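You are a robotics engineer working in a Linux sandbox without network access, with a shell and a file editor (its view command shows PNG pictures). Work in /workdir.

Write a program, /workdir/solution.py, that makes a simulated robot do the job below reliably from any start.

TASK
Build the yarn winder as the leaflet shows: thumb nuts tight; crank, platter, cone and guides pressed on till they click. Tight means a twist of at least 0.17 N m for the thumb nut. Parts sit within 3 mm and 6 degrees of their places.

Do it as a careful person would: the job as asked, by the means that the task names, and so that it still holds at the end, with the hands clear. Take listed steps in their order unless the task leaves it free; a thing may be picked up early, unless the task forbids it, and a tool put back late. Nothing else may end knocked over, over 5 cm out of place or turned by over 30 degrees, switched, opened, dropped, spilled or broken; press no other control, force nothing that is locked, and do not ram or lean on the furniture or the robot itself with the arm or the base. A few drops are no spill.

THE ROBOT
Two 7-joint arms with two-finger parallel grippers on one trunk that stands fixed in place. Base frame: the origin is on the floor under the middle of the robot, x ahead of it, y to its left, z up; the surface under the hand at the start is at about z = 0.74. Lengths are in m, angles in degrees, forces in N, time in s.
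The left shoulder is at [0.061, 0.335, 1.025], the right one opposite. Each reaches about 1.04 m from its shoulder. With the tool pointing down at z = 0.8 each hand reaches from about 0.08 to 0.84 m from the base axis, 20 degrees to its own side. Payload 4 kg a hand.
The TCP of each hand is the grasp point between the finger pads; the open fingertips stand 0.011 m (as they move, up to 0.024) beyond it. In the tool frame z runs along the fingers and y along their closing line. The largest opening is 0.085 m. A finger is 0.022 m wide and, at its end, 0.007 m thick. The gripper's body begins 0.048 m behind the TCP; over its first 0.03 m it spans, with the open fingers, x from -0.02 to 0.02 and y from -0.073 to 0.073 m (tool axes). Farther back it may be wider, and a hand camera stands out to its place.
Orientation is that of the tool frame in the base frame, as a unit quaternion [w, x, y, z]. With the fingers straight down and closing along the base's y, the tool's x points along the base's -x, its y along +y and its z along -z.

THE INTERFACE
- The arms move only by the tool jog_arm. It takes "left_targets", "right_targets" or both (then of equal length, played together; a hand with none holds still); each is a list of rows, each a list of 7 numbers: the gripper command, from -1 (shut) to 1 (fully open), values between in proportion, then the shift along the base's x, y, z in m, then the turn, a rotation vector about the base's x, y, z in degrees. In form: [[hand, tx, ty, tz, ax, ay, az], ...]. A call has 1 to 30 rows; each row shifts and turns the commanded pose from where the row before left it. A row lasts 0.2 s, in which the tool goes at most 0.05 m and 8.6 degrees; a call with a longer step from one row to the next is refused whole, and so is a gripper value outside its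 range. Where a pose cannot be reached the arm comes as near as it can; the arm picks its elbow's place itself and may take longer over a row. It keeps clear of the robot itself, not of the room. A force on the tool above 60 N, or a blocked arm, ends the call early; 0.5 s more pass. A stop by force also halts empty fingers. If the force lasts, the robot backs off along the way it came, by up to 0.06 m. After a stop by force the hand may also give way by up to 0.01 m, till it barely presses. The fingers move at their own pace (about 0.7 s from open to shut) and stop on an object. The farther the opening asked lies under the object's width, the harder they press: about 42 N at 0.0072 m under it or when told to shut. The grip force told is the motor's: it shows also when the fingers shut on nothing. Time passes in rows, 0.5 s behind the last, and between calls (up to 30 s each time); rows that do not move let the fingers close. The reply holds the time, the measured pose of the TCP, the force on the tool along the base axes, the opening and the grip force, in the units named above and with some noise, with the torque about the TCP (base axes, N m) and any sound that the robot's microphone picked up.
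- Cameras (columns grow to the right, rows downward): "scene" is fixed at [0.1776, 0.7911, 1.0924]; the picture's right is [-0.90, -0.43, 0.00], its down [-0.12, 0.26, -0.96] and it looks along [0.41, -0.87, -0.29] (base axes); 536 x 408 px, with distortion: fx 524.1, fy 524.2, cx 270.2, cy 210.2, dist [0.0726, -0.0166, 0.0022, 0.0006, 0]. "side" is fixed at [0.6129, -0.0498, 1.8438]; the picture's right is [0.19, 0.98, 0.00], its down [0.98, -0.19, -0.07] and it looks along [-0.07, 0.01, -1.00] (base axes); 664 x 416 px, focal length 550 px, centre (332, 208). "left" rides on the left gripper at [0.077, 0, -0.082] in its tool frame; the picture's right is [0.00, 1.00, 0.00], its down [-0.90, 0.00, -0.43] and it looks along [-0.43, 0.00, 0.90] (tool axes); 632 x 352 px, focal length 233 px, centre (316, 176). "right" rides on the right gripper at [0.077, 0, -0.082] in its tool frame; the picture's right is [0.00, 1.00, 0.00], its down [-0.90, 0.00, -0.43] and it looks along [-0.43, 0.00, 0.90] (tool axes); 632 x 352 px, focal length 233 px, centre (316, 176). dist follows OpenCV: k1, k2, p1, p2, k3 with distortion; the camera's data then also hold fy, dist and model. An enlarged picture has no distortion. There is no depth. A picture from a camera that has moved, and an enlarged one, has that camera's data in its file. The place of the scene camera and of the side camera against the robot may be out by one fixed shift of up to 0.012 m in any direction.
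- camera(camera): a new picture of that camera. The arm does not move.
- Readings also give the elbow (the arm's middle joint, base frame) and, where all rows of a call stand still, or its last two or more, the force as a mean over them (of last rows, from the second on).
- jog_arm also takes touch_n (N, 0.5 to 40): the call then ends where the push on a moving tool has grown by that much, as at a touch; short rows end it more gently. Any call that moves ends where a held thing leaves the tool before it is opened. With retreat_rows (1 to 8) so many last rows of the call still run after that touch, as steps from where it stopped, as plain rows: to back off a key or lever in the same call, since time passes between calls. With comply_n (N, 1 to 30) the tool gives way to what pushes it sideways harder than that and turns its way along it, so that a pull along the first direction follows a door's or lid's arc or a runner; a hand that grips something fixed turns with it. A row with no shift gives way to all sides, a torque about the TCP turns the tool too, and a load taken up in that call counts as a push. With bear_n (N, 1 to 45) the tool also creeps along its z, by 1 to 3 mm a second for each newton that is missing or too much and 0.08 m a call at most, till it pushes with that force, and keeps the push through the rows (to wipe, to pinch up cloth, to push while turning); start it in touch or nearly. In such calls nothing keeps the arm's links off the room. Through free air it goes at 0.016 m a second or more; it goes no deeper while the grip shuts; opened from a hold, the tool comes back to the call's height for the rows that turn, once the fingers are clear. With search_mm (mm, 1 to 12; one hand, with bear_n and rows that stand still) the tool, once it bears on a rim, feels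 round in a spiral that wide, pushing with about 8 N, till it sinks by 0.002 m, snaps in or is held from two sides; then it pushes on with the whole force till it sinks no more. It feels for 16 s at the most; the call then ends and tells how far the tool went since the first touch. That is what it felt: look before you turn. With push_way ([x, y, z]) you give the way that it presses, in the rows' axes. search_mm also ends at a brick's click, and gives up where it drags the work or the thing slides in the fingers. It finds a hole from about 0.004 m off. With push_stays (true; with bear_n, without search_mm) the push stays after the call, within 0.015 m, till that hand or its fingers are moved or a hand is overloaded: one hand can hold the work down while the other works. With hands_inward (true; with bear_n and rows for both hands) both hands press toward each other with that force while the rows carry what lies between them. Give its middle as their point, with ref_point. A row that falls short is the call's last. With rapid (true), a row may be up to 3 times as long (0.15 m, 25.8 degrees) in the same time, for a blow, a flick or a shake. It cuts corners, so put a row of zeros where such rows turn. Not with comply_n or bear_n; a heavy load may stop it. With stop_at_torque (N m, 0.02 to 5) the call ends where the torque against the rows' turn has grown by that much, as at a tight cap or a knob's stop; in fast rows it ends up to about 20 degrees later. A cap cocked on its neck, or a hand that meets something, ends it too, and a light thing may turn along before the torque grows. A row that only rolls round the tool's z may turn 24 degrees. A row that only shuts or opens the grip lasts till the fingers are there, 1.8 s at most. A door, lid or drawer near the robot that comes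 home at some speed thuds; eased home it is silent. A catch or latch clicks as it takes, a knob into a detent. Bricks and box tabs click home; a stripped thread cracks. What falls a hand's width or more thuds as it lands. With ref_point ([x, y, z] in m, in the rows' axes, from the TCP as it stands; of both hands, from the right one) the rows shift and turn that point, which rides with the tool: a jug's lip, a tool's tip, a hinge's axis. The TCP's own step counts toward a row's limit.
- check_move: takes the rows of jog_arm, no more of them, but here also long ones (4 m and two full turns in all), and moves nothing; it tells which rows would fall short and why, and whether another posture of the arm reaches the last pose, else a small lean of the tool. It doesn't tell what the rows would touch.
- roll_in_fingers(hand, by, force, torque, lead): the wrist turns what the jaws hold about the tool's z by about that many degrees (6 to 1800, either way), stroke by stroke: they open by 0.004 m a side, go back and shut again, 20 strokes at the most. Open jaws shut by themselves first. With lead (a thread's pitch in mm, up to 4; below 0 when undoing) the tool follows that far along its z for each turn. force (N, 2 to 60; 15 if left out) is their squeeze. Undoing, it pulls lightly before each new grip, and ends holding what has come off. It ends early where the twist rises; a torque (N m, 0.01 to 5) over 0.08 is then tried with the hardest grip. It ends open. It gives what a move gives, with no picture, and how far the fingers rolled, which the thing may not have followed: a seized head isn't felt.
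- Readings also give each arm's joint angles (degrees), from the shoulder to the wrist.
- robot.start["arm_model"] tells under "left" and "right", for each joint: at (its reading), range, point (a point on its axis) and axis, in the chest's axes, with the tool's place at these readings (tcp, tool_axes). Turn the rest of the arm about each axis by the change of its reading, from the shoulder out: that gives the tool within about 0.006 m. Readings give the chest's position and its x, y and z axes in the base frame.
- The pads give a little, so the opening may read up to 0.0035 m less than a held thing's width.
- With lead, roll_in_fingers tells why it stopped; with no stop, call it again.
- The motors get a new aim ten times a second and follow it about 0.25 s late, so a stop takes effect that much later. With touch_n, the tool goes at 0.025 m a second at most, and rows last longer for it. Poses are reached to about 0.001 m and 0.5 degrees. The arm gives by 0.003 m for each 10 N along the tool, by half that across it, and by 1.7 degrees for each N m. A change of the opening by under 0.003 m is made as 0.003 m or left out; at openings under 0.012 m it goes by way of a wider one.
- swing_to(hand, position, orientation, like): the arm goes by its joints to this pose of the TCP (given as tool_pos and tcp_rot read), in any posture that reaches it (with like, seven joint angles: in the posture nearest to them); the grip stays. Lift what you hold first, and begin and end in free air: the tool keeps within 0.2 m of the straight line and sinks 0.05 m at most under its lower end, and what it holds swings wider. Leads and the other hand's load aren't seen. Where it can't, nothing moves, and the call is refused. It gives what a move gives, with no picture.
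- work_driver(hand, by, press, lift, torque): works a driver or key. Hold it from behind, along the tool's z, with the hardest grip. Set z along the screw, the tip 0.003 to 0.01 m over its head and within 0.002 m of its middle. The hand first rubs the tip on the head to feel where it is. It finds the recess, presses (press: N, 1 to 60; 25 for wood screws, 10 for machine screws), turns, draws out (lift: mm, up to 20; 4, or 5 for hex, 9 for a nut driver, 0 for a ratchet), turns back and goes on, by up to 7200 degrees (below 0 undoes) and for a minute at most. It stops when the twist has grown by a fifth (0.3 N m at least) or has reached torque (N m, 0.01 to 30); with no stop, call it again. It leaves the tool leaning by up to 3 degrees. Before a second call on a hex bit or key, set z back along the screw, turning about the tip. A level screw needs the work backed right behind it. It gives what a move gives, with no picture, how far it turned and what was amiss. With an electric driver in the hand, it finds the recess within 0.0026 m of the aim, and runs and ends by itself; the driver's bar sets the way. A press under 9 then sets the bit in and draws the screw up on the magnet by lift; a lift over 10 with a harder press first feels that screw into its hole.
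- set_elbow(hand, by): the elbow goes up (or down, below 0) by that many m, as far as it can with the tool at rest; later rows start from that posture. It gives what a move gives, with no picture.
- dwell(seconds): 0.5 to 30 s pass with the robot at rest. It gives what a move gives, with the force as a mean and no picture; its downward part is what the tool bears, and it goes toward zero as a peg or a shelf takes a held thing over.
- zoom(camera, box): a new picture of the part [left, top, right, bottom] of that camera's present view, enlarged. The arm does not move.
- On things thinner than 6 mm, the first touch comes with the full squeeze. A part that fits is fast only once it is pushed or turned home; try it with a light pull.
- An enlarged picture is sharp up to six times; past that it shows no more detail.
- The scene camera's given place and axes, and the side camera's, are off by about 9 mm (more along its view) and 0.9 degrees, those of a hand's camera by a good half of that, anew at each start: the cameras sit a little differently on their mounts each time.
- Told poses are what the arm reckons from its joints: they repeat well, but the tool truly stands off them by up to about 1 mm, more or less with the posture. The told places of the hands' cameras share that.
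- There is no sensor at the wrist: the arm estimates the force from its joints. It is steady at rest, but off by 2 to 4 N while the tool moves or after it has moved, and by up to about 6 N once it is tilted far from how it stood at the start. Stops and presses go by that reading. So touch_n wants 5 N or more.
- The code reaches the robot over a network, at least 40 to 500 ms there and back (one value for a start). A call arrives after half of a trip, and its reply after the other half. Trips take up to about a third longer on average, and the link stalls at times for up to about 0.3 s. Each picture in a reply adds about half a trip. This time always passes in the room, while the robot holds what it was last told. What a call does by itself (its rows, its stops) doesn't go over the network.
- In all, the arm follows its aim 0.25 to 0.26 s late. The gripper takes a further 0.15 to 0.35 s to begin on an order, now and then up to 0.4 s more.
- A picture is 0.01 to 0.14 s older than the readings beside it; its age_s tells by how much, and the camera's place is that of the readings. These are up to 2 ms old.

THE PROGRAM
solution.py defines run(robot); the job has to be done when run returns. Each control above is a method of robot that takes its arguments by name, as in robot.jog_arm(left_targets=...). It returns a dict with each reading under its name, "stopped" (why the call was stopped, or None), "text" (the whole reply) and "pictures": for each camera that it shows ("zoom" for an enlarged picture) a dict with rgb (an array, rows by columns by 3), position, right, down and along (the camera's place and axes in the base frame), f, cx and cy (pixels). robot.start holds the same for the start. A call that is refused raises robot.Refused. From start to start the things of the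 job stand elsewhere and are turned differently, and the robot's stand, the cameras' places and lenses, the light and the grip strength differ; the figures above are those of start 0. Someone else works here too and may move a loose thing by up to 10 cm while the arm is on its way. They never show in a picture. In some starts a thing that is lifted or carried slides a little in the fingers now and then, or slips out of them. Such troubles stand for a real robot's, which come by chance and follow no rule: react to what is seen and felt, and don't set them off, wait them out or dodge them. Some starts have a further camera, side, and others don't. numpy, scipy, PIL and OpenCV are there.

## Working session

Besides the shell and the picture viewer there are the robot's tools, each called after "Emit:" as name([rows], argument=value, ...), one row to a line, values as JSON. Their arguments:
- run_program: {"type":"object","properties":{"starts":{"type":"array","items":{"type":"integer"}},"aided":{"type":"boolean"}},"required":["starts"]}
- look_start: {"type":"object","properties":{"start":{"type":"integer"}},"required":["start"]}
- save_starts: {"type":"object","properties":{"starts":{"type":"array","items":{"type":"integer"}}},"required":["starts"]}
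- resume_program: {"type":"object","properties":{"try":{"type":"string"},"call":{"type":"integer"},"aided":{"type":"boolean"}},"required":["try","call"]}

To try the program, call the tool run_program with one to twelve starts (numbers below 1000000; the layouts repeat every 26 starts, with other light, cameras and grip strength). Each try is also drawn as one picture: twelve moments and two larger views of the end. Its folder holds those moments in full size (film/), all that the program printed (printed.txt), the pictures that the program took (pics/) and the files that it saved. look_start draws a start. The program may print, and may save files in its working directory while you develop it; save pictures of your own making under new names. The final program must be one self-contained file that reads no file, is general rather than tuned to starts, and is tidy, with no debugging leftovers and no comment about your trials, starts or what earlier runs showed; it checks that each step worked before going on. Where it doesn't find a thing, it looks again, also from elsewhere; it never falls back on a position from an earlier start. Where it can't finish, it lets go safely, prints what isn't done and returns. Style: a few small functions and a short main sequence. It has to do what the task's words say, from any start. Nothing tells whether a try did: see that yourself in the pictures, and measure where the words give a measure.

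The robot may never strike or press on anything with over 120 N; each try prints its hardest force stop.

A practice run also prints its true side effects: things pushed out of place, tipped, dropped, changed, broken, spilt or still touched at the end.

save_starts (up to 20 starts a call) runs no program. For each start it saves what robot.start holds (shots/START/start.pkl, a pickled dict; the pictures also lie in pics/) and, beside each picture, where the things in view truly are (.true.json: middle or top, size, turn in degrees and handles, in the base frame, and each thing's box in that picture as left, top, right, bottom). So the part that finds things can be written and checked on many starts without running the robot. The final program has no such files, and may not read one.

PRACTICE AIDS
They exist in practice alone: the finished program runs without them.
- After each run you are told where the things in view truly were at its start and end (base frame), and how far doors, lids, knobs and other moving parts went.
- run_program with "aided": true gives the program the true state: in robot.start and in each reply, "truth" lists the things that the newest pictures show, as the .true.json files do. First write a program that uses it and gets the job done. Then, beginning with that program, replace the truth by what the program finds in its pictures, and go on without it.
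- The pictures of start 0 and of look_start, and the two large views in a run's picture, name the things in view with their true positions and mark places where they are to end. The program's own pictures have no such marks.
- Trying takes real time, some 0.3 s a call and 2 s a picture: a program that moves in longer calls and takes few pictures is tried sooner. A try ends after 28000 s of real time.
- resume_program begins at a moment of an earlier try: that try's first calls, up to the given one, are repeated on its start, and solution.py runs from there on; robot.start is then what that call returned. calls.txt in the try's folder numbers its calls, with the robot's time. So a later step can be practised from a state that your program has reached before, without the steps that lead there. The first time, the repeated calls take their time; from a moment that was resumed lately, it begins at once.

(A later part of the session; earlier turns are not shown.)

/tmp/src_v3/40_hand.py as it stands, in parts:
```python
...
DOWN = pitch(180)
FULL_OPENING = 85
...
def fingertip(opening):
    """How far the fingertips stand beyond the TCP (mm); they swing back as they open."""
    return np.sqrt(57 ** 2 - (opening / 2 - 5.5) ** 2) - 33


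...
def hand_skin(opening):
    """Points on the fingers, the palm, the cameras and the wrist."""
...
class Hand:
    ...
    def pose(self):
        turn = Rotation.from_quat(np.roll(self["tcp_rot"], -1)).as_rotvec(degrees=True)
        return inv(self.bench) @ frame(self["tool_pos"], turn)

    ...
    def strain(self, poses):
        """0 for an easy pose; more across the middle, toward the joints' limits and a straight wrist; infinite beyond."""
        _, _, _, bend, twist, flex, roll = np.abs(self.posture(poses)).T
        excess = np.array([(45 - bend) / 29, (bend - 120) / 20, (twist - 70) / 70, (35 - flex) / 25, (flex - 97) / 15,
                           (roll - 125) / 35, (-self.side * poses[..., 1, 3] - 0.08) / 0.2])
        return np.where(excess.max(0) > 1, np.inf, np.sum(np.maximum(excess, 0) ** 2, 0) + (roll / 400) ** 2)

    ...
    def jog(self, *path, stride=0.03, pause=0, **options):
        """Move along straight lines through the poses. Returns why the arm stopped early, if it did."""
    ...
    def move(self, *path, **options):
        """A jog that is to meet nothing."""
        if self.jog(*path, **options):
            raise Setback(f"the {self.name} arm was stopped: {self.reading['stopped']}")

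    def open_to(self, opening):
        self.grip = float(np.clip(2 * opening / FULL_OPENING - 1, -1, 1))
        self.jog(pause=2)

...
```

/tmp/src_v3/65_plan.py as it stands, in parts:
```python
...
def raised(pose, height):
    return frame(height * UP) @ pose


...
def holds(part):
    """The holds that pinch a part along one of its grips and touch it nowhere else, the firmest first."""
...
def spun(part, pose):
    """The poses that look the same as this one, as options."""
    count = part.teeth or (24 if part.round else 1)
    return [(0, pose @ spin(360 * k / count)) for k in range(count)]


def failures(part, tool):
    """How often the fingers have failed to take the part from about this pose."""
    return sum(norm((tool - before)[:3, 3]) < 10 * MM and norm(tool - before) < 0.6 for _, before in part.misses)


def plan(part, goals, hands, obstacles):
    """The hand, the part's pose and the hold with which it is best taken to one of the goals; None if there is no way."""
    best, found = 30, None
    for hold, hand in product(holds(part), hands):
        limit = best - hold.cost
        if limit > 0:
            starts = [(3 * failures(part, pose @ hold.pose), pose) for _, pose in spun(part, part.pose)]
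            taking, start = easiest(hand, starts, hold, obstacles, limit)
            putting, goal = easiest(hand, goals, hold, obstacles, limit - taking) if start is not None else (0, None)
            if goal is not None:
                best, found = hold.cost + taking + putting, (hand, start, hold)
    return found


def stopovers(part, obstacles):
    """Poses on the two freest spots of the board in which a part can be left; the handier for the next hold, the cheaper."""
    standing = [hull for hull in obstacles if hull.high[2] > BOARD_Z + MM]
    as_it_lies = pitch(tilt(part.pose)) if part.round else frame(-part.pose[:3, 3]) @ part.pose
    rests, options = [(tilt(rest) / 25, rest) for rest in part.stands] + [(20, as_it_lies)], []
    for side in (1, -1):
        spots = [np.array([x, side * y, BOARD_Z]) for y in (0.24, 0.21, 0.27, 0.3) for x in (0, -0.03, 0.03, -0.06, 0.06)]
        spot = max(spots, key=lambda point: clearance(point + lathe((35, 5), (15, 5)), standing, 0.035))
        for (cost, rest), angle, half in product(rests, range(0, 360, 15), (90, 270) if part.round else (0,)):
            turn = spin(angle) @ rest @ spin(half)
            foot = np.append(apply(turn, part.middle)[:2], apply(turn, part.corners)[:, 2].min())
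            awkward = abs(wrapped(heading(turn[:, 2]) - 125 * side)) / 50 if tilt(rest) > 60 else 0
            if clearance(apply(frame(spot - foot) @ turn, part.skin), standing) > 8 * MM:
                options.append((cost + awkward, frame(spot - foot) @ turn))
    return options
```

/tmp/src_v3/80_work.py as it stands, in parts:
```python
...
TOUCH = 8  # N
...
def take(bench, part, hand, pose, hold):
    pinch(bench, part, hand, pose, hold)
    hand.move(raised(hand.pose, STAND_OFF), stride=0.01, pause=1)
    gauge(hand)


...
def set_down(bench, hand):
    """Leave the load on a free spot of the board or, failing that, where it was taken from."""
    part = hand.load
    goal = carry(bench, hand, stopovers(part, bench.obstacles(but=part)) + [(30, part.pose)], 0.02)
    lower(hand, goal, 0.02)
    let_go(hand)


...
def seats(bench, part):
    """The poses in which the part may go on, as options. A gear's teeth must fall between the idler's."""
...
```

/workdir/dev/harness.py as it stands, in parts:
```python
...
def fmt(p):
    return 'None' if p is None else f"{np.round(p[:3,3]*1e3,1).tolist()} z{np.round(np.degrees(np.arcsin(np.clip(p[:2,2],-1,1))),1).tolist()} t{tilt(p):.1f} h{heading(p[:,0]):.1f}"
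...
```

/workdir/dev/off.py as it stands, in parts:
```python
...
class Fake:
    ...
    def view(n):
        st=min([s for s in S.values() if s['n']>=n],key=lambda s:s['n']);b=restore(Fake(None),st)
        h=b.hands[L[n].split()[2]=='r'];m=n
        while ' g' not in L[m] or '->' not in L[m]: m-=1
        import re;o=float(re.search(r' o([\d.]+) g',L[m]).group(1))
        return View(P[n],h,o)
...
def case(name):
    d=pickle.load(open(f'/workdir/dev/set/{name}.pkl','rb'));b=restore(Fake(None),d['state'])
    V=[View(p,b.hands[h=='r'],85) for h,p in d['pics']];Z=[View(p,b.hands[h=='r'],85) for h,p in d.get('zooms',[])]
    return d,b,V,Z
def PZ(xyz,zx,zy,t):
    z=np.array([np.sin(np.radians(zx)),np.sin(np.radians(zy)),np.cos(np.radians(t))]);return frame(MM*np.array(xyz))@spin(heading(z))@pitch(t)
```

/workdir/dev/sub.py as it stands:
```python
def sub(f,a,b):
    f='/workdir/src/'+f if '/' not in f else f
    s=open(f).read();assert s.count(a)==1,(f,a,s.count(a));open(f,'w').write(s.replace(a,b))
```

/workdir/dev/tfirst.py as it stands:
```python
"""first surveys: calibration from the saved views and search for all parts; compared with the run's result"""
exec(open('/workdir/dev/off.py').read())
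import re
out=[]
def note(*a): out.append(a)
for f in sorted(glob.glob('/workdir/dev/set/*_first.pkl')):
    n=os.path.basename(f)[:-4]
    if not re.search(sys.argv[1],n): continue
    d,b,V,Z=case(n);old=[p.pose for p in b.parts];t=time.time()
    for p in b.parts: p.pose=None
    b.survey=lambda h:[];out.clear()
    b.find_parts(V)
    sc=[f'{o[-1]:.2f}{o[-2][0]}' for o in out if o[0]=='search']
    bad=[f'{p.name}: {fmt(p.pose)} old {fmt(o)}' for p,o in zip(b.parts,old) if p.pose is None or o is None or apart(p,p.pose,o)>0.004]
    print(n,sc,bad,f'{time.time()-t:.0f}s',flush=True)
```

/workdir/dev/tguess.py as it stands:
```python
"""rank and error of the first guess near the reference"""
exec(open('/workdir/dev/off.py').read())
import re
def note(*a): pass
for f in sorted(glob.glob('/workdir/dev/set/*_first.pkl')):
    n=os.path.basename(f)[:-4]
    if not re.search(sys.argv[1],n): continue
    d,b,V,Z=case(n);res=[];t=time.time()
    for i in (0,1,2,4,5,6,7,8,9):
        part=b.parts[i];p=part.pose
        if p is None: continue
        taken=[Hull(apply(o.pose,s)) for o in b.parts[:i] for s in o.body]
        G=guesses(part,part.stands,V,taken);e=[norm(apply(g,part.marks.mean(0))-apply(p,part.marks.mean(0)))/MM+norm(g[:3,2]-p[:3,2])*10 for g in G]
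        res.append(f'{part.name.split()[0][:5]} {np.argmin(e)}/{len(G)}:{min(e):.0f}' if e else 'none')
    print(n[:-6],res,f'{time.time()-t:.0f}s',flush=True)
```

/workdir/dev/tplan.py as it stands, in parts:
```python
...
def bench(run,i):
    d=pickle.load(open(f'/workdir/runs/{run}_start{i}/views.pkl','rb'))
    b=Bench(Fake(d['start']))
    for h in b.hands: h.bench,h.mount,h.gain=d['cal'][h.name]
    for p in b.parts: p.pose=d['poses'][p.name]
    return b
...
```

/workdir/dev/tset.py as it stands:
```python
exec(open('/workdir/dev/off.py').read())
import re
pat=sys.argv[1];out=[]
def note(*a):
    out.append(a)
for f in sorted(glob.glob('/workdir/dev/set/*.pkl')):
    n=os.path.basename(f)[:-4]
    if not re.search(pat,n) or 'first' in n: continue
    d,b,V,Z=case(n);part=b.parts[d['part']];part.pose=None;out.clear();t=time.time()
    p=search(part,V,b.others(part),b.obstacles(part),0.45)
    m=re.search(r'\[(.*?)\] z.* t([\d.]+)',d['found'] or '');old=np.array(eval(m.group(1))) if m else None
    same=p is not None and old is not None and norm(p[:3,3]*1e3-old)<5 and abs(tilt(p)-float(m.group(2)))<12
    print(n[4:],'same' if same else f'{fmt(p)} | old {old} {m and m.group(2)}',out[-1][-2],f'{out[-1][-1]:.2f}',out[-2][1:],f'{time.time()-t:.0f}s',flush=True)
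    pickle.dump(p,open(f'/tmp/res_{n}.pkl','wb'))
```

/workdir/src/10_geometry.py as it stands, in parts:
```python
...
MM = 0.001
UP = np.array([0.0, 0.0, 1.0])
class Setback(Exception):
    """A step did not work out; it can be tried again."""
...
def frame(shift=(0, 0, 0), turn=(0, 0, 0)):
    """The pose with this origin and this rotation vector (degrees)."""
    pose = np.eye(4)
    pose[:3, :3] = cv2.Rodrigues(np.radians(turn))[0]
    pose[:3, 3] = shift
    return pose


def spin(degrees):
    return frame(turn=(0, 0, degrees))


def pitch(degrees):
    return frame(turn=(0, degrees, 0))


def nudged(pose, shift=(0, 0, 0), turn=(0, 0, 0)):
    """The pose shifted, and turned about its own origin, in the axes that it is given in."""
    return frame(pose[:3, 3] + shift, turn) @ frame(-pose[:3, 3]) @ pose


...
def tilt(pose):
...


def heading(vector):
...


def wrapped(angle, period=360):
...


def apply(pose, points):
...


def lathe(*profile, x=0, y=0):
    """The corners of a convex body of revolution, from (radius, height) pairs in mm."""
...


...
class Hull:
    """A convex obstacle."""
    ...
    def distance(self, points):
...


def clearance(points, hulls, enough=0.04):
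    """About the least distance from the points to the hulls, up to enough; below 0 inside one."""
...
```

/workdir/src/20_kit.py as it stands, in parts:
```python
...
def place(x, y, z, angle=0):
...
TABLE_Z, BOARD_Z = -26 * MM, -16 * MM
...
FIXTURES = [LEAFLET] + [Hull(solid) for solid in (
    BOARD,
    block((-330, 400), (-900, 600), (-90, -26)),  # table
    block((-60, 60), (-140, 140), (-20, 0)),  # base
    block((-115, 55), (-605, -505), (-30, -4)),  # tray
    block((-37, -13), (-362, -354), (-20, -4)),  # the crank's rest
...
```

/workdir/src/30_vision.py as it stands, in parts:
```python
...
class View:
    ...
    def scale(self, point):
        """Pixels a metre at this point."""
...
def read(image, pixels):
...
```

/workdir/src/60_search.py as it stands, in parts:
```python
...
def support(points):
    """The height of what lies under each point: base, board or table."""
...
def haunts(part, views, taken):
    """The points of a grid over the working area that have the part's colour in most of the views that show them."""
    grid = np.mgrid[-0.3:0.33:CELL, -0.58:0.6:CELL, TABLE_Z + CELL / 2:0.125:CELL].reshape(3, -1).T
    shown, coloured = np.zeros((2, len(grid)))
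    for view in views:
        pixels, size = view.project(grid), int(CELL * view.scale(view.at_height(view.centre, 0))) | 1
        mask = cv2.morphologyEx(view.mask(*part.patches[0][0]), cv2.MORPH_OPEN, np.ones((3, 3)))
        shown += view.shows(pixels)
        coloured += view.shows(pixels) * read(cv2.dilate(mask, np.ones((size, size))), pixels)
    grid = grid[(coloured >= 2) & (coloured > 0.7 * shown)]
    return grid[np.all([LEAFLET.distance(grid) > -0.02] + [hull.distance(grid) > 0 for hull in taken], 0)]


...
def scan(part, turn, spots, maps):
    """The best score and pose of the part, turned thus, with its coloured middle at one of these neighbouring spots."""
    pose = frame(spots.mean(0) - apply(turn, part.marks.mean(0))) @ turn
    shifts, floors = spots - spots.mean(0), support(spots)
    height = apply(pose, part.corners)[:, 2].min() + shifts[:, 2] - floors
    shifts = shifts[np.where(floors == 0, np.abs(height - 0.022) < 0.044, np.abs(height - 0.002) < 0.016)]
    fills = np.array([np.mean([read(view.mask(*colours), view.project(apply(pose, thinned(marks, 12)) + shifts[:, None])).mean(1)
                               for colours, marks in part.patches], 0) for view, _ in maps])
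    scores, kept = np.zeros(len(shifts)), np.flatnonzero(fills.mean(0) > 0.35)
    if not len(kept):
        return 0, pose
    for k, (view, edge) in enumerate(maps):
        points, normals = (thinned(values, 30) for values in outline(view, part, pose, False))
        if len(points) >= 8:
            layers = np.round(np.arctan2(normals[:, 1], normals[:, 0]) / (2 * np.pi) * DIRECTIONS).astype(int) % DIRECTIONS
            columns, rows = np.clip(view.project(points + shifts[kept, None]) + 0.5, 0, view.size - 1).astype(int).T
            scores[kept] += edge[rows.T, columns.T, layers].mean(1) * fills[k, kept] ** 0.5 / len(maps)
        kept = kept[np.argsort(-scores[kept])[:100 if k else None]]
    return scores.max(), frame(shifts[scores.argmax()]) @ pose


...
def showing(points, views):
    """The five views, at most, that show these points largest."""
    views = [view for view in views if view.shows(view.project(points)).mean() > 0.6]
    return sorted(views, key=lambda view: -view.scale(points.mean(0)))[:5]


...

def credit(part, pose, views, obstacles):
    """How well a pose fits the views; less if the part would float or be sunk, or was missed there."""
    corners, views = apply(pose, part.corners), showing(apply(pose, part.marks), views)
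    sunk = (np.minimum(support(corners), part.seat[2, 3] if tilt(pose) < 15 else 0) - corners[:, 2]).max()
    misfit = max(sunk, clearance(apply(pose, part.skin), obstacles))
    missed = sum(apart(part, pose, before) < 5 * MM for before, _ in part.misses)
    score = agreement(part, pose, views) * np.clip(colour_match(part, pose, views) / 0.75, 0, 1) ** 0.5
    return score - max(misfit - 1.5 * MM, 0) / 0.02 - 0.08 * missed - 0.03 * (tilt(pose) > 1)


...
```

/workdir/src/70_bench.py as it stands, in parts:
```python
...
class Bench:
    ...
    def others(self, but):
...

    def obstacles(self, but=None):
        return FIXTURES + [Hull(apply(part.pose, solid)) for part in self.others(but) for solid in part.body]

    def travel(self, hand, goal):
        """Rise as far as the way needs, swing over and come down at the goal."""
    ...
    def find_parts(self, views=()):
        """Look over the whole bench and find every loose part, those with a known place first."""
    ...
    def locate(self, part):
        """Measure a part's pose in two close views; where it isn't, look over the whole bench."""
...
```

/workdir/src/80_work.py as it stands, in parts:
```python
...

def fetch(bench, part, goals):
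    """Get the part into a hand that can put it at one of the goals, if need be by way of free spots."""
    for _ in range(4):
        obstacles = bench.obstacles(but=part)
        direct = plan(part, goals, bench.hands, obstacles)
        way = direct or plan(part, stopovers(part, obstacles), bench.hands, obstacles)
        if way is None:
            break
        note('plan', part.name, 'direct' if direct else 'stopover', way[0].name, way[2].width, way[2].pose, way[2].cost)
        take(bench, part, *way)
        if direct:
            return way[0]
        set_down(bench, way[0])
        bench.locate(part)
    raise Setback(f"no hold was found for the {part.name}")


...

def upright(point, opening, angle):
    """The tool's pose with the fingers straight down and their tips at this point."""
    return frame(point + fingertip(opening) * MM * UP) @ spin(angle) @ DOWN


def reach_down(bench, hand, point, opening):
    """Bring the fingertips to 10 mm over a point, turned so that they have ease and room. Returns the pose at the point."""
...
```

```bash
cd /workdir; export OMP_NUM_THREADS=1; cat > /tmp/ed.py <<'EOF'
exec(open('/workdir/dev/sub.py').read())
sub('60_search.py','''key=lambda view: -view.scale(points.mean(0)))[:5]''','''key=lambda view: norm(view.pose[:3, 3] - points.mean(0)) / view.f)[:5]''')
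sub('60_search.py','''    shifts = shifts[np.where(floors == 0, np.abs(height - 0.022) < 0.044, np.abs(height - 0.002) < 0.016)]
''','''    afloat = np.where(floors == 0, np.abs(height - 0.022) / 0.044, np.abs(height - 0.002) / 0.016)
    shifts, afloat = shifts[afloat < 1], afloat[afloat < 1]
''')
sub('60_search.py','''    scores, kept = np.zeros(len(shifts)), np.flatnonzero''','''    scores, kept = -0.08 * afloat ** 2, np.flatnonzero''')
sub('/workdir/dev/tguess.py','for o in b.parts[:i] for','for o in b.parts[:i] if o.pose is not None for')
sub('/workdir/dev/tguess.py','(0,1,2,4,5,6,7,8,9)','eval(sys.argv[2])')
EOF
python3 /tmp/ed.py
(timeout 570 python3 dev/tguess.py '015|018_start[01]' 0,1,2,5,6,7 > /tmp/first.txt 2>&1 &) ; timeout 570 python3 dev/tguess.py '019|018_start[24]' 0,1,2,5,6,7 > /tmp/first2.txt 2>&1; cat /tmp/first.txt /tmp/first2.txt
```

```text
015_start0 ['idler 2/6:5', 'small 0/11:2', 'large 0/7:7', 'right 0/21:4', 'crank 0/10:5', 'platt 5/30:11'] 31s
015_start10 ['idler 3/8:7', 'small 0/12:3', 'large 0/6:4', 'right 7/20:4', 'crank 1/7:7', 'platt 0/30:3'] 28s
015_start1 ['idler 0/9:3', 'small 0/15:11', 'large 0/6:4', 'right 1/23:5', 'crank 0/6:3', 'platt 0/30:3'] 30s
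015_start2 ['idler 0/12:19', 'small 0/11:1', 'large 0/6:4', 'right 1/20:2', 'crank 0/7:8', 'platt 0/30:5'] 29s
015_start4 ['small 0/11:10', 'large 0/6:8', 'right 14/20:3', 'crank 0/8:1', 'platt 0/30:5'] 25s
015_start5 ['idler 0/6:5', 'small 0/12:2', 'large 0/6:4', 'right 3/19:4', 'crank 0/5:7', 'platt 2/30:10'] 30s
018_start0 ['idler 0/6:5', 'small 0/10:4', 'large 0/7:6', 'right 1/20:4', 'crank 0/11:4', 'platt 2/30:11'] 27s
018_start1 ['idler 0/9:2', 'small 0/16:10', 'large 0/6:4', 'right 1/26:6', 'crank 0/6:3', 'platt 0/30:2'] 28s
018_start2 ['idler 3/11:3', 'small 0/12:1', 'large 0/6:4', 'right 0/21:5', 'crank 2/7:8', 'platt 0/30:6'] 30s
018_start4 ['idler 1/6:6', 'small 0/12:10', 'large 0/6:8', 'right 16/20:3', 'crank 0/7:1', 'platt 0/30:5'] 27s
019_start16 ['idler 0/10:2', 'small 0/12:1', 'large 0/9:6', 'right 1/25:2', 'crank 0/4:4', 'platt 0/30:1'] 28s
019_start17 ['idler 4/18:8', 'small 0/12:3', 'large 0/6:11', 'right 0/26:4', 'crank 0/5:2', 'platt 1/30:6'] 31s
019_start18 ['idler 0/12:8', 'small 0/13:11', 'large 0/6:7', 'right 5/22:6', 'crank 0/4:4', 'platt 0/30:4'] 28s
019_start19 ['idler 0/18:2', 'small 0/13:7', 'large 0/7:3', 'right 3/21:4', 'crank 3/8:13', 'platt 2/30:3'] 28s
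019_start20 ['idler 1/6:6', 'small 0/12:3', 'large 0/6:11', 'right 0/21:13', 'crank 0/8:3', 'platt 2/30:9'] 29s
019_start21 ['idler 0/6:11', 'small 0/13:2', 'large 0/6:3', 'right 2/22:4', 'crank 0/8:4', 'platt 0/30:2'] 30s
```

```bash
cd /workdir; export OMP_NUM_THREADS=1; cat > /tmp/ed.py <<'EOF'
exec(open('/workdir/dev/sub.py').read())
sub('60_search.py','[hull.distance(grid) > 0 for hull in taken]','[hull.distance(grid) > 3 * MM for hull in taken]')
EOF
python3 /tmp/ed.py; mkdir -p /tmp/oldres; cp /tmp/res_*.pkl /tmp/oldres/; cp -r src /tmp/src_v4
nohup python3 dev/tfirst.py . > /tmp/first.txt 2>&1 &
nohup python3 dev/tset.py . > /tmp/tset.txt 2>&1 &
cd runs; for s in 16 17 18 19 20 21; do echo == $s; awk '/DROPPED gear plate/{f=1} /checkpoint placed gear plate/{f=0} f' 019_start$s/log.txt | grep -E '# (search|hint|plan|SETBACK|DROPPED)' | grep -i plate | cut -c1-150 | head -6; done
```

```text
== 16
   # DROPPED gear plate 0.48
   # SETBACK dropped gear plate
   # search gear plate None 0.5
   # search gear plate [73.0, -21.7, -7.4] z[26.3, -0.1] t26.3 h0.1 0.73
   # hint gear plate [73.3, -21.7, -7.3] z[27.3, 0.0] t27.3 h0.1 1.0
   # SETBACK no hold was found for the gear plate
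== 17
   # DROPPED gear plate 0.23
   # SETBACK dropped gear plate
   # search gear plate None 0.5
   # search gear plate [90.2, -15.8, -12.5] z[-0.0, 0.0] t0.0 h0.1 0.76
   # hint gear plate [91.0, -15.5, -11.8] z[-0.0, 0.0] t0.0 h0.2 0.75
   # search gear plate [91.0, -15.5, -11.8] z[-0.0, 0.0] t0.0 h0.2 0.65
== 18
   # DROPPED gear plate 0.98
   # SETBACK dropped gear plate
   # search gear plate [83.2, -23.4, -15.8] z[-0.8, 0.3] t0.8 h0.3 0.7
   # hint gear plate [82.6, -23.7, -17.0] z[-0.8, 0.3] t0.8 h0.2 0.99
   # SETBACK no hold was found for the gear plate
   # hint gear plate [82.8, -23.7, -17.0] z[-0.8, 0.3] t0.8 h0.3 0.99
== 19
   # DROPPED gear plate 0.29
   # SETBACK dropped gear plate
   # search gear plate [92.6, -16.2, -9.1] z[-17.0, 0.2] t17.0 h-1.2 0.86
   # hint gear plate [94.1, -16.8, -9.6] z[-20.4, 0.5] t20.4 h-1.3 1.0
   # SETBACK no hold was found for the gear plate
   # hint gear plate [94.0, -16.8, -9.7] z[-20.0, 0.5] t20.0 h-1.3 1.0
== 20
   # DROPPED gear plate 0.74
   # SETBACK dropped gear plate
   # search gear plate [77.7, -9.7, -8.4] z[21.5, -0.1] t21.5 h0.0 0.72
   # hint gear plate [77.9, -9.8, -8.3] z[25.2, -0.0] t25.2 h0.2 0.98
   # SETBACK no hold was found for the gear plate
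   # hint gear plate [77.8, -9.8, -8.1] z[24.7, 0.1] t24.7 h0.1 1.0
== 21
   # DROPPED gear plate 0.9
   # SETBACK dropped gear plate
   # search gear plate [82.8, -20.0, 3.1] z[0.5, 10.5] t10.5 h-0.1 0.76
   # hint gear plate [82.7, -20.3, 2.0] z[0.9, 9.8] t9.8 h-0.1 1.0
   # plan gear plate direct left 40 [-0.0, -24.7, 22.0] z[-0.0, -10.0] t170.0 h-90.0 1.44
```

```bash
cd /workdir; grep -l "left the tool" runs/*/log.txt | while read f; do echo $f; grep -B3 "left the tool" $f | grep -E "left the tool" | cut -c1-170; done | head -60
```

```text
runs/011_start1/log.txt
161 510s jog_arm r rows=7 g-1.00 [0.0, 0.0, 50.0] [0.0, 0.0, 0.0] -> [54.9, -330.2, 64.9] t0.1 h-95.8 F [0.4, 0.6, -1.8] T [-0.18, -0.19, 0.02] o0.0 g28 stopped in row 7 
<run_path>.Setback: the right arm was stopped: stopped in row 7 (right hand): the held thing left the tool; the commanded pose is now the measured one
runs/011_start12/log.txt
76 167s swing_to l  -> [-16.2, 214.0, 120.0] t0.3 h-114.6 F [-1.4, -3.8, 1.1] T [0.33, -0.14, -0.05] o0.0 g39 heard: thud | stopped (left hand): the held thing left the t
<run_path>.Setback: the left arm was stopped: stopped (left hand): the held thing left the tool; the commanded pose is now the measured one
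runs/015_start2/log.txt
77 173s swing_to l  -> [-22.3, 117.1, 114.3] t0.2 h-110.7 F [-0.4, -0.8, -1.4] T [0.11, -0.03, 0.06] o0.0 g31 stopped (left hand): the held thing left the tool; the comma
   # SETBACK the left arm was stopped: stopped (left hand): the held thing left the tool; the commanded pose is now the measured one
135 299s jog_arm l rows=7 g-1.00 [-0.3, -0.0, 50.5] [0.2, 0.0, 0.0] -> [-24.8, 227.9, 67.4] t14.3 h-27.6 F [0.4, 0.7, -2.2] T [-0.02, 0.11, 0.01] o0.0 g32 stopped in row 
   # SETBACK the left arm was stopped: stopped in row 7 (left hand): the held thing left the tool; the commanded pose is now the measured one
runs/015_start4/log.txt
84 221s swing_to l  -> [45.6, 245.9, 101.0] t0.6 h-131.8 F [-0.2, -2.4, 0.0] T [0.25, 0.08, -0.06] o0.0 g36 stopped (left hand): the held thing left the tool; the command
   # SETBACK the left arm was stopped: stopped (left hand): the held thing left the tool; the commanded pose is now the measured one
runs/015_start5/log.txt
57 146s swing_to l  -> [56.9, 390.7, 154.2] t11.9 h-36.7 F [-0.3, -2.3, 0.7] T [0.17, -0.08, -0.04] o0.0 g36 heard: thud | stopped (left hand): the held thing left the to
   # SETBACK the left arm was stopped: stopped (left hand): the held thing left the tool; the commanded pose is now the measured one
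135 351s swing_to l  -> [29.1, 125.2, 101.0] t1.1 h-118.2 F [-2.7, -5.1, 0.7] T [0.36, -0.11, -0.09] o0.0 g36 stopped (left hand): the held thing left the tool; the comma
   # SETBACK the left arm was stopped: stopped (left hand): the held thing left the tool; the commanded pose is now the measured one
runs/018_start2/log.txt
62 157s swing_to l  -> [0.3, -2.2, 101.8] t0.6 h-128.4 F [-0.9, 1.1, -0.2] T [-0.12, -0.02, 0.01] o0.0 g29 stopped (left hand): the held thing left the tool; the commande
   # SETBACK the left arm was stopped: stopped (left hand): the held thing left the tool; the commanded pose is now the measured one
runs/019_start18/log.txt
669 1949s swing_to r  -> [23.2, -277.1, 83.7] t47.7 h-127.6 F [-0.4, -2.3, -0.2] T [0.26, 0.11, 0.06] o0.0 g30 stopped (right hand): the held thing left the tool; the com
   # SETBACK the right arm was stopped: stopped (right hand): the held thing left the tool; the commanded pose is now the measured one
715 2046s swing_to r  -> [-5.7, -259.8, 91.6] t10.9 h-32.9 F [0.9, -0.6, 0.6] T [0.08, 0.19, 0.11] o0.0 g34 stopped (right hand): the held thing left the tool; the comman
   # SETBACK the right arm was stopped: stopped (right hand): the held thing left the tool; the commanded pose is now the measured one
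runs/019_start19/log.txt
385 888s jog_arm l rows=7 g-1.00 [0.3, -0.2, 50.4] [0.1, 0.1, -0.1] -> [50.8, 175.6, 63.4] t0.2 h-126.2 F [0.6, -0.4, -1.2] T [-0.11, 0.02, -0.07] o0.0 g41 stopped in row
   # SETBACK the left arm was stopped: stopped in row 7 (left hand): the held thing left the tool; the commanded pose is now the measured one
runs/019_start20/log.txt
759 2015s swing_to r  -> [61.6, -297.8, 58.8] t4.6 h-38.9 F [-1.0, 1.4, 0.3] T [-0.44, -0.23, 0.13] o0.0 g29 stopped (right hand): the held thing left the tool; the comma
   # SETBACK the right arm was stopped: stopped (right hand): the held thing left the tool; the commanded pose is now the measured one
803 2155s jog_arm r rows=7 g-1.00 [-0.1, 0.3, 50.2] [-0.1, -0.3, -0.1] -> [62.5, -296.0, 61.3] t3.3 h-40.5 F [1.7, 0.2, 0.9] T [-0.42, 0.3, -0.16] o0.0 g29 stopped in row
   # SETBACK the right arm was stopped: stopped in row 6 (right hand): the held thing left the tool; the commanded pose is now the measured one
runs/019_start21/log.txt
491 1238s jog_arm r rows=7 g-1.00 [0.0, 0.1, 207.1] [0.0, 0.0, 0.0] -> [-15.8, 240.5, 263.8] t63.2 h-86.4 F [-0.5, -1.6, 1.2] T [0.23, 0.17, 0.3] o0.0 g39 heard: thud | s
   # SETBACK the right arm was stopped: stopped in row 7 (right hand): the held thing left the tool; the commanded pose is now the measured one
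628 1718s swing_to r  -> [3.9, -125.2, 102.1] t1.0 h-60.1 F [-4.2, 0.2, 0.2] T [0.15, -0.71, -0.03] o0.0 g39 stopped (right hand): the held thing left the tool; the comma
   # SETBACK the right arm was stopped: stopped (right hand): the held thing left the tool; the commanded pose is now the measured one
```

```bash
cd /workdir; cat runs/019_*/log.txt runs/018_*/log.txt | grep '# SETBACK' | sed -E 's/.*SETBACK //; s/(idler|small|large) gear/GEAR/; s/(left|right) thumb nut/NUT/; s/(far|near) yarn guide/GUIDE/; s/the (left|right) arm/ARM/; s/\((left|right) hand\)//; s/row [0-9]+//' | cut -c1-110 | sort | uniq -c | sort -rn; cat /tmp/first.txt /tmp/tset.txt
```

```text
     53 the GUIDE was not found
     25 the platter was not found
     25 no hold was found for the gear plate
     18 dropped GEAR
     12 the winding cone was not found
     12 dropped NUT
     10 the fingers did not close on the GEAR
      6 the winding cone is not where it should be
      6 the crank was not found
      6 dropped winding cone
      6 dropped platter
      6 dropped gear plate
      6 dropped GUIDE
      5 the winding cone does not go on
      5 dropped crank
      5 ARM was stopped: stopped : the held thing left the tool; the commanded pose is now the measured one
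      3 no hold was found for the NUT
      3 ARM was stopped: stopped in  : the held thing left the tool; the commanded pose is now the measured one
      2 the winding cone is not on its seat
      2 the NUT needs another hold
      2 the GUIDE is not where it should be
      1 the platter does not go on
      1 the fingers did not close on the platter
      1 the NUT is not where it should be
      1 the NUT does not go on
      1 the GUIDE does not go on
      1 the GEAR is not where it should be
start2_small-gear0 [-39.7, 177.8, 6.6] z[-6.9, 68.6] t110.1 h-49.0 | old None None stands 0.78 (308, 2) 21s
start2_small-gear1 [-132.2, 138.5, -4.1] z[53.7, 35.7] t95.8 h136.8 | old None None stands 0.91 (288, 5) 17s
start4_idler-gear0 [85.1, 237.5, 5.5] z[-20.1, 1.6] t159.8 h-5.6 | old None None any 0.67 (296, 2) 22s
```

```bash
cd /workdir; cat > /tmp/ed.py <<'EOF'
exec(open('/workdir/dev/sub.py').read())
sub('60_search.py','''def credit(part, pose, views, obstacles):
    """How well a pose fits the views; less if the part would float or be sunk, or was missed there."""
    corners, views = apply(pose, part.corners), showing(apply(pose, part.marks), views)
    sunk = (np.minimum(support(corners), part.seat[2, 3] if tilt(pose) < 15 else 0) - corners[:, 2]).max()
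    misfit = max(sunk, clearance(apply(pose, part.skin), obstacles))
''','''def sunk(part, pose):
    """How deep a pose puts the part into what lies under it."""
    corners = apply(pose, part.corners)
    return (np.minimum(support(corners), part.seat[2, 3] if tilt(pose) < 15 else 0) - corners[:, 2]).max()


def credit(part, pose, views, obstacles):
    """How well a pose fits the views; less if the part would float or be sunk, or was missed there."""
    views = showing(apply(pose, part.marks), views)
    misfit = max(sunk(part, pose), clearance(apply(pose, part.skin), obstacles))
''')
sub('65_plan.py','''    best, found = 30, None
    for hold, hand in product(holds(part), hands):
        limit = best - hold.cost
        if limit > 0:
            starts = [(3 * failures(part, pose @ hold.pose), pose) for _, pose in spun(part, part.pose)]
''','''    best, found = 30, None
    poses = [pose for _, pose in spun(part, raised(part.pose, np.clip(sunk(part, part.pose), 0, 2 * MM)))]
    for hold, hand in product(holds(part), hands):
        limit = best - hold.cost
        if limit > 0:
            starts = [(3 * failures(part, pose @ hold.pose), pose) for pose in poses]
''')
s=open('/workdir/src/65_plan.py').read()
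a=s.index('def stopovers(')
s=s[:a]+'''def openness(point, obstacles):
    """How much room, up to 35 mm, is left round a part's place over this point of the board or table."""
    standing = [hull for hull in obstacles if hull.high[2] > BOARD_Z + MM]
    return clearance(np.append(point[:2], BOARD_Z) + lathe((35, 5), (15, 5)), standing, 0.035)


def stopovers(part, obstacles):
    """Poses on the two freest spots of the board in which a part can be left; the handier for the next hold, the cheaper."""
    standing = [hull for hull in obstacles if hull.high[2] > BOARD_Z + MM]
    rests, options = [(tilt(rest) / 25, rest) for rest in part.stands], []
    for side in (1, -1):
        spots = [np.array([x, side * y, BOARD_Z]) for y in (0.24, 0.21, 0.27, 0.3) for x in (0, -0.03, 0.03, -0.06, 0.06)]
        spot = max(spots, key=lambda point: openness(point, obstacles))
        as_it_lies = pitch(tilt(part.pose)) if part.round else frame(-part.pose[:3, 3]) @ part.pose
        ways = rests + [(20, as_it_lies)] * bool(abs(abs(part.pose[1, 3]) - 0.25) > 0.06 or abs(part.pose[0, 3]) > 0.07)
        for (cost, rest), angle, half in product(ways, range(0, 360, 15), (90, 270) if part.round else (0,)):
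            turn = spin(angle) @ rest @ spin(half)
            pose = frame(spot - np.append(apply(turn, part.middle)[:2], apply(turn, part.corners)[:, 2].min())) @ turn
            awkward = abs(wrapped(heading(turn[:, 2]) - 125 * side)) / 50 if tilt(rest) > 60 else 0
            if clearance(apply(pose, part.skin), standing) > 8 * MM:
                options += [(cost + awkward, pose), (cost + awkward + 3, raised(pose, 3 * MM))]
    return options


def upright(point, opening, angle):
    """The tool's pose with the fingers straight down and their tips at this point."""
    return frame(point + fingertip(opening) * MM * UP) @ spin(angle) @ DOWN


def slides(part, fixed, obstacles):
    """The level shifts that bring a part out into the open past the fixed obstacles, as options."""
    points, middle = apply(part.pose, part.skin), apply(part.pose, part.middle)
    for angle in range(0, 360, 15):
        for distance in np.arange(0.01, 0.25, 0.01):
            shift = apply(spin(angle), (distance, 0, 0))
            if clearance(points + shift + MM * UP, fixed) < -2.5 * MM or abs((middle + shift)[0] + 0.03) > 0.2:
                break
            if distance > 0.025 and openness(middle + shift, fixed) > 0:
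                yield distance / 0.05 + 3 * (openness(middle + shift, obstacles) < 0), shift
                break


def plan_shove(part, hands, fixed, obstacles):
    """The hand, the first pose of its shut fingers and the shift with which a part is best pushed free; None if none."""
    own, points = [Hull(apply(part.pose, solid)) for solid in part.body], hand_skin(0)
    middle, best, found = apply(part.pose, part.middle), np.inf, None
    for (cost, shift), turn, aside, lift in product(list(slides(part, fixed, obstacles)), range(0, 360, 90),
                                                    (0, 6, -6, 12, -12), (2, 6, 12, 18, 26)):
        way, cost = spin(heading(shift)), cost + abs(aside) / 6 + lift / 10
        if cost < best:
            level = np.append(middle[:2], support(middle) + lift * MM)
            tools = [upright(level + apply(way, (-back, aside * MM, 0)), 0, heading(shift) + turn)
                     for back in np.arange(part.radius + 0.03, 0, -2 * MM)]
            gaps = np.array([clearance(apply(tool, points), own, 5 * MM) for tool in tools])
            first = tools[np.argmax(gaps < 4 * MM) - 1]
            path = np.array([nudged(first, share * shift) for share in np.linspace(0, 1, 25)])
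            if gaps.min() < -2 * MM and min(clearance(apply(tool, points), fixed, 2 * MM) for tool in path) > MM:
                cost += 5 * (clearance(apply(first, points), obstacles) < MM)
                hand = min(hands, key=lambda hand: hand.strain(path).max())
                if cost + hand.strain(path).max() < best:
                    best, found = cost + hand.strain(path).max(), (hand, first, shift)
    return found
'''
open('/workdir/src/65_plan.py','w').write(s)
sub('80_work.py','''def upright(point, opening, angle):
    """The tool's pose with the fingers straight down and their tips at this point."""
    return frame(point + fingertip(opening) * MM * UP) @ spin(angle) @ DOWN


''','')
sub('70_bench.py','''    def obstacles(self, but=None):
        return FIXTURES + [Hull(apply(part.pose, solid)) for part in self.others(but) for solid in part.body]
''','''    def obstacles(self, but=None, loose=True):
        parts = [part for part in self.others(but) if loose or part.done]
        return FIXTURES + [Hull(apply(part.pose, solid)) for part in parts for solid in part.body]
''')
sub('80_work.py','''def fetch(bench, part, goals):
    """Get the part into a hand that can put it at one of the goals, if need be by way of free spots."""
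    for _ in range(4):
        obstacles = bench.obstacles(but=part)
        direct = plan(part, goals, bench.hands, obstacles)
        way = direct or plan(part, stopovers(part, obstacles), bench.hands, obstacles)
        if way is None:
            break
        note('plan', part.name, 'direct' if direct else 'stopover', way[0].name, way[2].width, way[2].pose, way[2].cost)
        take(bench, part, *way)
        if direct:
            return way[0]
        set_down(bench, way[0])
        bench.locate(part)
''','''def shove(bench, part):
    """Push a part that the fingers can't get round out into the open."""
    way = plan_shove(part, bench.hands, bench.obstacles(but=part, loose=False), bench.obstacles(but=part))
    if way is None:
        raise Setback(f"the {part.name} can be neither taken nor pushed free")
    hand, first, shift = way
    note('shove', part.name, hand.name, first, shift)
    bench.travel(hand, raised(first, 0.09))
    hand.open_to(0)
    hand.jog(first, stride=0.004, touch_n=TOUCH)
    hand.jog(nudged(hand.pose, shift), stride=0.005, touch_n=20)
    part.pose = nudged(part.pose, (hand.pose - first)[:3, 3] * (1, 1, 0))
    hand.move(nudged(hand.pose, -0.004 * shift / norm(shift)), raised(hand.pose, 0.09), stride=0.015)
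    hand.open_to(FULL_OPENING)
    bench.find_parts()


def fetch(bench, part, goals):
    """Get the part into a hand that can put it at one of the goals, if need be by way of free spots."""
    for _ in range(4):
        obstacles = bench.obstacles(but=part)
        direct = plan(part, goals, bench.hands, obstacles)
        way = direct or plan(part, stopovers(part, obstacles), bench.hands, obstacles)
        if way is None:
            shove(bench, part)
        else:
            note('plan', part.name, 'direct' if direct else 'stopover', way[0].name, way[2].width, way[2].pose, way[2].cost)
            take(bench, part, *way)
            if direct:
                return way[0]
            set_down(bench, way[0])
        bench.locate(part)
''')
EOF
python3 /tmp/ed.py; export OMP_NUM_THREADS=1; cat > /tmp/t2.py <<'EOF'
exec(open('/workdir/dev/off.py').read())
for s,p in ((16,PZ([73.3,-21.7,-7.3],27.3,0,27.3)),(17,place(91,-15.5,-15.8)),(18,place(82.6,-23.7,-17)),(19,frame(MM*np.array([94.1,-16.8,-9.6]))@spin(-1.3)@pitch(-20.4)),(20,frame(MM*np.array([77.9,-9.8,-8.3]))@pitch(25.2))):
    d,b,V,Z=case(f'019_start{s}_gear-plate1');part=b.parts[3];part.pose=p;t=time.time()
    print(s,[(round(c,1),np.round(x*1e3).tolist()) for c,x in slides(part,b.obstacles(part,False),b.obstacles(part))])
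    w=plan_shove(part,b.hands,b.obstacles(part,False),b.obstacles(part))
    print('  ',w and (w[0].name,fmt(w[1]),w[2]),f'{time.time()-t:.0f}s',flush=True)
    if w:
        q=nudged(p,w[2]);part.pose=frame((q[0,3],q[1,3],BOARD_Z));t=time.time()
        r=plan(part,seats(b,part),b.hands,b.obstacles(part));print('  then',r and (r[0].name,fmt(r[2].pose),r[2].cost),f'{time.time()-t:.0f}s')
EOF
python3 /tmp/t2.py; cat /tmp/first.txt /tmp/tset.txt
```

```text
16 [(np.float64(4.0), [0.0, 200.0, 0.0]), (np.float64(6.0), [-0.0, -150.0, 0.0])]
   ('left', '[74.7, 106.1, 9.7] z[-0.0, 0.0] t180.0 h-0.0', array([-0.  , -0.15,  0.  ])) 5s
  then None 10s
17 [(np.float64(3.4), [0.0, 170.0, 0.0]), (np.float64(2.8), [-0.0, -140.0, 0.0])]
   ('left', '[91.0, 112.3, 9.7] z[-0.0, 0.0] t180.0 h-0.0', array([-0.  , -0.14,  0.  ])) 4s
  then ('right', '[0.0, 0.0, 23.9] z[-0.0, -0.0] t180.0 h90.0', np.float64(1.0)) 9s
18 [(np.float64(3.8), [0.0, 190.0, 0.0]), (np.float64(5.8), [-0.0, -140.0, 0.0])]
   None 7s
19 [(np.float64(0.6), [8.0, 29.0, 0.0]), (np.float64(3.4), [0.0, 170.0, 0.0]), (np.float64(2.6), [-0.0, -130.0, 0.0])]
   ('left', '[93.1, 111.1, 9.7] z[-0.0, 0.0] t180.0 h-0.0', array([-0.  , -0.13,  0.  ])) 5s
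  then ('right', '[-0.0, -8.0, 23.9] z[-0.0, -0.0] t180.0 h90.0', np.float64(1.8)) 8s
20 [(np.float64(3.6), [0.0, 180.0, 0.0]), (np.float64(6.2), [-0.0, -160.0, 0.0])]
   ('right', '[79.2, -137.6, 9.7] z[-0.0, 0.0] t180.0 h-0.0', array([0.  , 0.18, 0.  ])) 1s
  then ('left', '[-0.0, -0.0, 23.9] z[0.0, 0.0] t180.0 h-90.0', np.float64(1.0)) 5s
015_start0_first ['0.86s', '0.93s', '0.92s', '1.00s', '0.97s', '0.97s', '0.89s', '0.92s', '0.93s', '0.87s', '0.81s'] [] 124s
start2_small-gear0 [-39.7, 177.8, 6.6] z[-6.9, 68.6] t110.1 h-49.0 | old None None stands 0.78 (308, 2) 21s
start2_small-gear1 [-132.2, 138.5, -4.1] z[53.7, 35.7] t95.8 h136.8 | old None None stands 0.91 (288, 5) 17s
start4_idler-gear0 [85.1, 237.5, 5.5] z[-20.1, 1.6] t159.8 h-5.6 | old None None any 0.67 (296, 2) 22s
start5_idler-gear0 [54.5, 400.2, -17.0] z[-0.0, 0.0] t0.0 h1.7 | old None None stands 0.93 (309, 4) 12s
start5_idler-gear2 None | old None None any 0.45 (262, 3) 24s
start2_idler-gear1 [20.6, 24.8, 21.9] z[-33.9, -16.7] t141.1 h165.1 | old [15.1 21.5 13.3] 40.0 any 0.82 (410, 4) 55s
start16_crank1 same stands 0.84 (411, 12) 6s
```

```bash
cd /workdir; export OMP_NUM_THREADS=1; cat > /tmp/t2.py <<'EOF'
exec(open('/workdir/dev/off.py').read())
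d,b,V,Z=case(f'019_start18_gear-plate1');part=b.parts[3];part.pose=place(82.6,-23.7,-17)
print(fmt(b.hands[0].bench))
for p in b.parts: print(p.name,p.done,fmt(p.pose))
for h in b.hands:
    for turn in range(0,360,90):
        print(h.name,turn,[np.round(h.strain(upright(np.array([0.083,y,-0.014]),0,turn)),1) for y in (-0.14,-0.05,0.05,0.11)])
own=[Hull(apply(part.pose,s)) for s in part.body];pts=hand_skin(0)
print([round(clearance(apply(upright(np.array([0.083,y,-0.014]),0,0),pts),own,0.005)*1e3,1) for y in np.arange(-0.16,-0.1,0.004)])
print(pts[np.argsort(-pts[:,2])[:30]]*1e3, fingertip(0))
EOF
python3 /tmp/t2.py
```

```text
[638.3, 11.5, 764.6] z[0.0, 0.0] t0.0 h0.4
idler gear True [-0.1, -2.2, 1.7] z[-0.1, 0.0] t0.1 h51.6
small gear True [1.0, 37.8, 1.2] z[-0.0, 0.2] t0.2 h60.5
large gear True [-0.1, -59.1, 1.8] z[-0.0, 0.4] t0.4 h120.1
gear plate False [82.6, -23.7, -17.0] z[0.0, 0.0] t0.0 h0.0
left thumb nut False [21.8, 216.8, -15.8] z[0.0, -0.0] t0.0 h-4.6
right thumb nut False [53.5, -425.4, -15.9] z[-3.9, 0.6] t4.0 h-179.3
crank False [-30.9, -419.9, -3.5] z[82.9, -7.1] t90.9 h83.1
platter False [-128.7, 142.4, -27.4] z[-0.0, 0.0] t0.0 h-5.9
winding cone False [148.3, -185.3, 0.7] z[-64.2, 25.7] t92.1 h58.6
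far yarn guide False [96.0, 375.0, -15.9] z[0.0, -0.0] t0.0 h4.1
near yarn guide False [94.6, -375.1, -16.3] z[-0.0, -0.0] t0.0 h8.9
left 0 [np.float64(inf), np.float64(inf), np.float64(1.4), np.float64(inf)]
left 90 [np.float64(inf), np.float64(inf), np.float64(0.4), np.float64(0.1)]
left 180 [np.float64(inf), np.float64(inf), np.float64(0.4), np.float64(0.1)]
left 270 [np.float64(inf), np.float64(inf), np.float64(0.5), np.float64(0.1)]
right 0 [np.float64(inf), np.float64(1.8), np.float64(inf), np.float64(inf)]
right 90 [np.float64(0.1), np.float64(0.9), np.float64(inf), np.float64(inf)]
right 180 [np.float64(0.0), np.float64(0.8), np.float64(inf), np.float64(inf)]
right 270 [np.float64(0.1), np.float64(0.8), np.float64(inf), np.float64(inf)]
[np.float64(5.0), np.float64(5.0), np.float64(5.0), np.float64(3.0), np.float64(1.6), np.float64(-1.6), np.float64(-3.0), np.float64(-3.0), np.float64(-3.0), np.float64(-3.0), np.float64(-3.0), np.float64(-3.0), np.float64(-3.0), np.float64(-3.0), np.float64(-3.0)]
[[-11.       0.      23.734 ]
 [-11.      -3.5     23.734 ]
 [-11.      -0.      23.734 ]
 [  7.8571   0.      23.734 ]
 [-11.      -7.      23.734 ]
 [-11.       3.5     23.734 ]
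 [ 11.      -7.      23.734 ]
 [ 11.      -0.      23.734 ]
 [-11.       0.      23.734 ]
 [  7.8571   6.      23.734 ]
 [ -1.5714  -3.      23.734 ]
 [ -4.7143  -3.      23.734 ]
 [ 11.       7.      23.734 ]
 [ 11.       0.      23.734 ]
 [-11.       7.      23.734 ]
 [-11.       0.      23.734 ]
 [  4.7143   0.      23.734 ]
 [ -4.7143   2.      23.734 ]
 [ -4.7143   3.      23.734 ]
 [ -4.7143  -2.      23.734 ]
 [ -1.5714   0.      23.734 ]
 [  4.7143   5.      23.734 ]
 [  7.8571   0.      23.734 ]
 [ -1.5714   3.      23.734 ]
 [  4.7143   0.      23.734 ]
 [ -1.5714   0.      23.734 ]
 [  7.8571  -6.      23.734 ]
 [  4.7143  -5.      23.734 ]
 [ -4.7143  -7.8571  22.5912]
 [  4.7143   7.8571  22.5912]] 23.734028589551087
```

```bash
cd /workdir; export OMP_NUM_THREADS=1; cat > /tmp/ed.py <<'EOF'
exec(open('/workdir/dev/sub.py').read())
s=open('/workdir/src/65_plan.py').read()
a=s.index('def plan_shove(')
s=s[:a]+'''def plan_shove(part, hands, fixed, obstacles):
    """The hand, the first pose of its shut fingers and the shift with which a part is best pushed free; None if none."""
    own, points = [Hull(apply(part.pose, solid)) for solid in part.body], hand_skin(0)
    middle, best, found = apply(part.pose, part.middle), 30, None
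    for lift, aside, lean, turn, (cost, shift) in product((2, 6, 12, 18, 26), (0, 6, -6, 12, -12), (0, 12, 24), range(0, 360, 90),
                                                          slides(part, fixed, obstacles)):
        way, cost = spin(heading(shift)), cost + abs(aside) / 6 + lift / 10 + lean / 24
        if cost < best:
            tool = frame(middle + apply(way, (0, aside * MM, 0))) @ pitch(-lean) @ way @ upright(0, 0, turn)
            tool = raised(tool, support(middle) + lift * MM - apply(tool, points)[:, 2].min())
            tools = [nudged(tool, apply(way, (-back, 0, 0))) for back in np.arange(part.radius + 0.03, 0, -3 * MM)]
            gaps = np.array([clearance(apply(tool, points), own, 5 * MM) for tool in tools])
            first = tools[np.argmax(gaps < 4 * MM) - 1]
            path = np.array([nudged(first, share * shift) for share in np.linspace(0, 1, 25)])
            hand = min(hands, key=lambda hand: hand.strain(path).max())
            cost += hand.strain(path).max() + 5 * (clearance(apply(first, points), obstacles) < MM)
            if cost < best and gaps.min() < -2 * MM and all(clearance(apply(tool, points), fixed) > MM for tool in path):
                best, found = cost, (hand, first, shift)
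    return found
'''
open('/workdir/src/65_plan.py','w').write(s)
EOF
python3 /tmp/ed.py; cat > /tmp/t2.py <<'EOF'
exec(open('/workdir/dev/off.py').read())
for s,p in ((16,PZ([73.3,-21.7,-7.3],27.3,0,27.3)),(17,place(91,-15.5,-15.8)),(18,place(82.6,-23.7,-17)),(19,frame(MM*np.array([94.1,-16.8,-9.6]))@spin(-1.3)@pitch(-20.4)),(20,frame(MM*np.array([77.9,-9.8,-8.3]))@pitch(25.2)),(18,place(62,-23.7,0)),(18,frame(MM*np.array([45,-16.8,7]))@pitch(20))):
    d,b,V,Z=case(f'019_start{s}_gear-plate1');part=b.parts[3];part.pose=p;t=time.time()
    print(s,[(round(float(c),1),np.round(x*1e3).tolist()) for c,x in slides(part,b.obstacles(part,False),b.obstacles(part))])
    w=plan_shove(part,b.hands,b.obstacles(part,False),b.obstacles(part))
    print('  ',w and (w[0].name,fmt(w[1]),w[2]),f'{time.time()-t:.0f}s',flush=True)
EOF
python3 /tmp/t2.py; cat /tmp/first.txt; tail -n +8 /tmp/tset.txt
```

```text
16 [(4.0, [0.0, 200.0, 0.0]), (6.0, [-0.0, -150.0, 0.0])]
   ('left', '[74.7, 108.1, 9.7] z[-0.0, 0.0] t180.0 h-0.0', array([-0.  , -0.15,  0.  ])) 4s
17 [(3.4, [0.0, 170.0, 0.0]), (2.8, [-0.0, -140.0, 0.0])]
   ('left', '[91.0, 114.3, 9.7] z[-0.0, 0.0] t180.0 h-0.0', array([-0.  , -0.14,  0.  ])) 1s
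18 [(3.8, [0.0, 190.0, 0.0]), (5.8, [-0.0, -140.0, 0.0])]
   ('left', '[77.7, 100.1, 11.5] z[12.0, 0.0] t168.0 h-0.0', array([-0.  , -0.14,  0.  ])) 4s
19 [(0.6, [8.0, 29.0, 0.0]), (3.4, [0.0, 170.0, 0.0]), (2.6, [-0.0, -130.0, 0.0])]
   ('left', '[93.1, 113.1, 9.7] z[-0.0, 0.0] t180.0 h-0.0', array([-0.  , -0.13,  0.  ])) 3s
20 [(3.6, [0.0, 180.0, 0.0]), (6.2, [-0.0, -160.0, 0.0])]
   ('right', '[79.2, -139.6, 9.7] z[-0.0, 0.0] t180.0 h-0.0', array([0.  , 0.18, 0.  ])) 0s
18 [(0.8, [40.0, 0.0, 0.0]), (0.8, [39.0, 10.0, 0.0]), (0.8, [35.0, 20.0, 0.0]), (1.0, [35.0, 35.0, 0.0]), (3.2, [80.0, 139.0, 0.0]), (2.8, [36.0, 135.0, 0.0]), (4.0, [0.0, 200.0, 0.0]), (6.2, [-0.0, -160.0, 0.0]), (5.6, [34.0, -126.0, 0.0]), (5.4, [60.0, -104.0, 0.0]), (0.8, [39.0, -10.0, 0.0])]
   ('right', '[28.4, -149.1, 25.7] z[-0.0, 0.0] t180.0 h-15.0', array([0.0362, 0.1352, 0.    ])) 53s
18 [(1.0, [50.0, 0.0, 0.0]), (1.2, [58.0, 16.0, 0.0]), (1.2, [52.0, 30.0, 0.0]), (3.0, [75.0, 130.0, 0.0]), (3.6, [47.0, 174.0, 0.0]), (7.0, [0.0, 200.0, 0.0]), (6.2, [-0.0, -160.0, 0.0]), (6.2, [41.0, -155.0, 0.0]), (5.6, [65.0, -113.0, 0.0]), (1.2, [58.0, -16.0, 0.0])]
   ('left', '[47.1, 113.0, 27.5] z[12.0, 0.0] t168.0 h-0.0', array([-0.  , -0.16,  0.  ])) 40s
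015_start0_first ['0.86s', '0.93s', '0.92s', '1.00s', '0.97s', '0.97s', '0.89s', '0.92s', '0.93s', '0.87s', '0.81s'] [] 124s
start16_far-yarn-guide1 [62.0, 183.5, -4.3] z[-22.7, -65.1] t80.4 h-102.5 | old [ 101.9 -374.5  -17.9] 0.0 any 0.49 (33897, 25) 130s
start16_gear-plate1 same stands 0.95 (16442, 20) 19s
```

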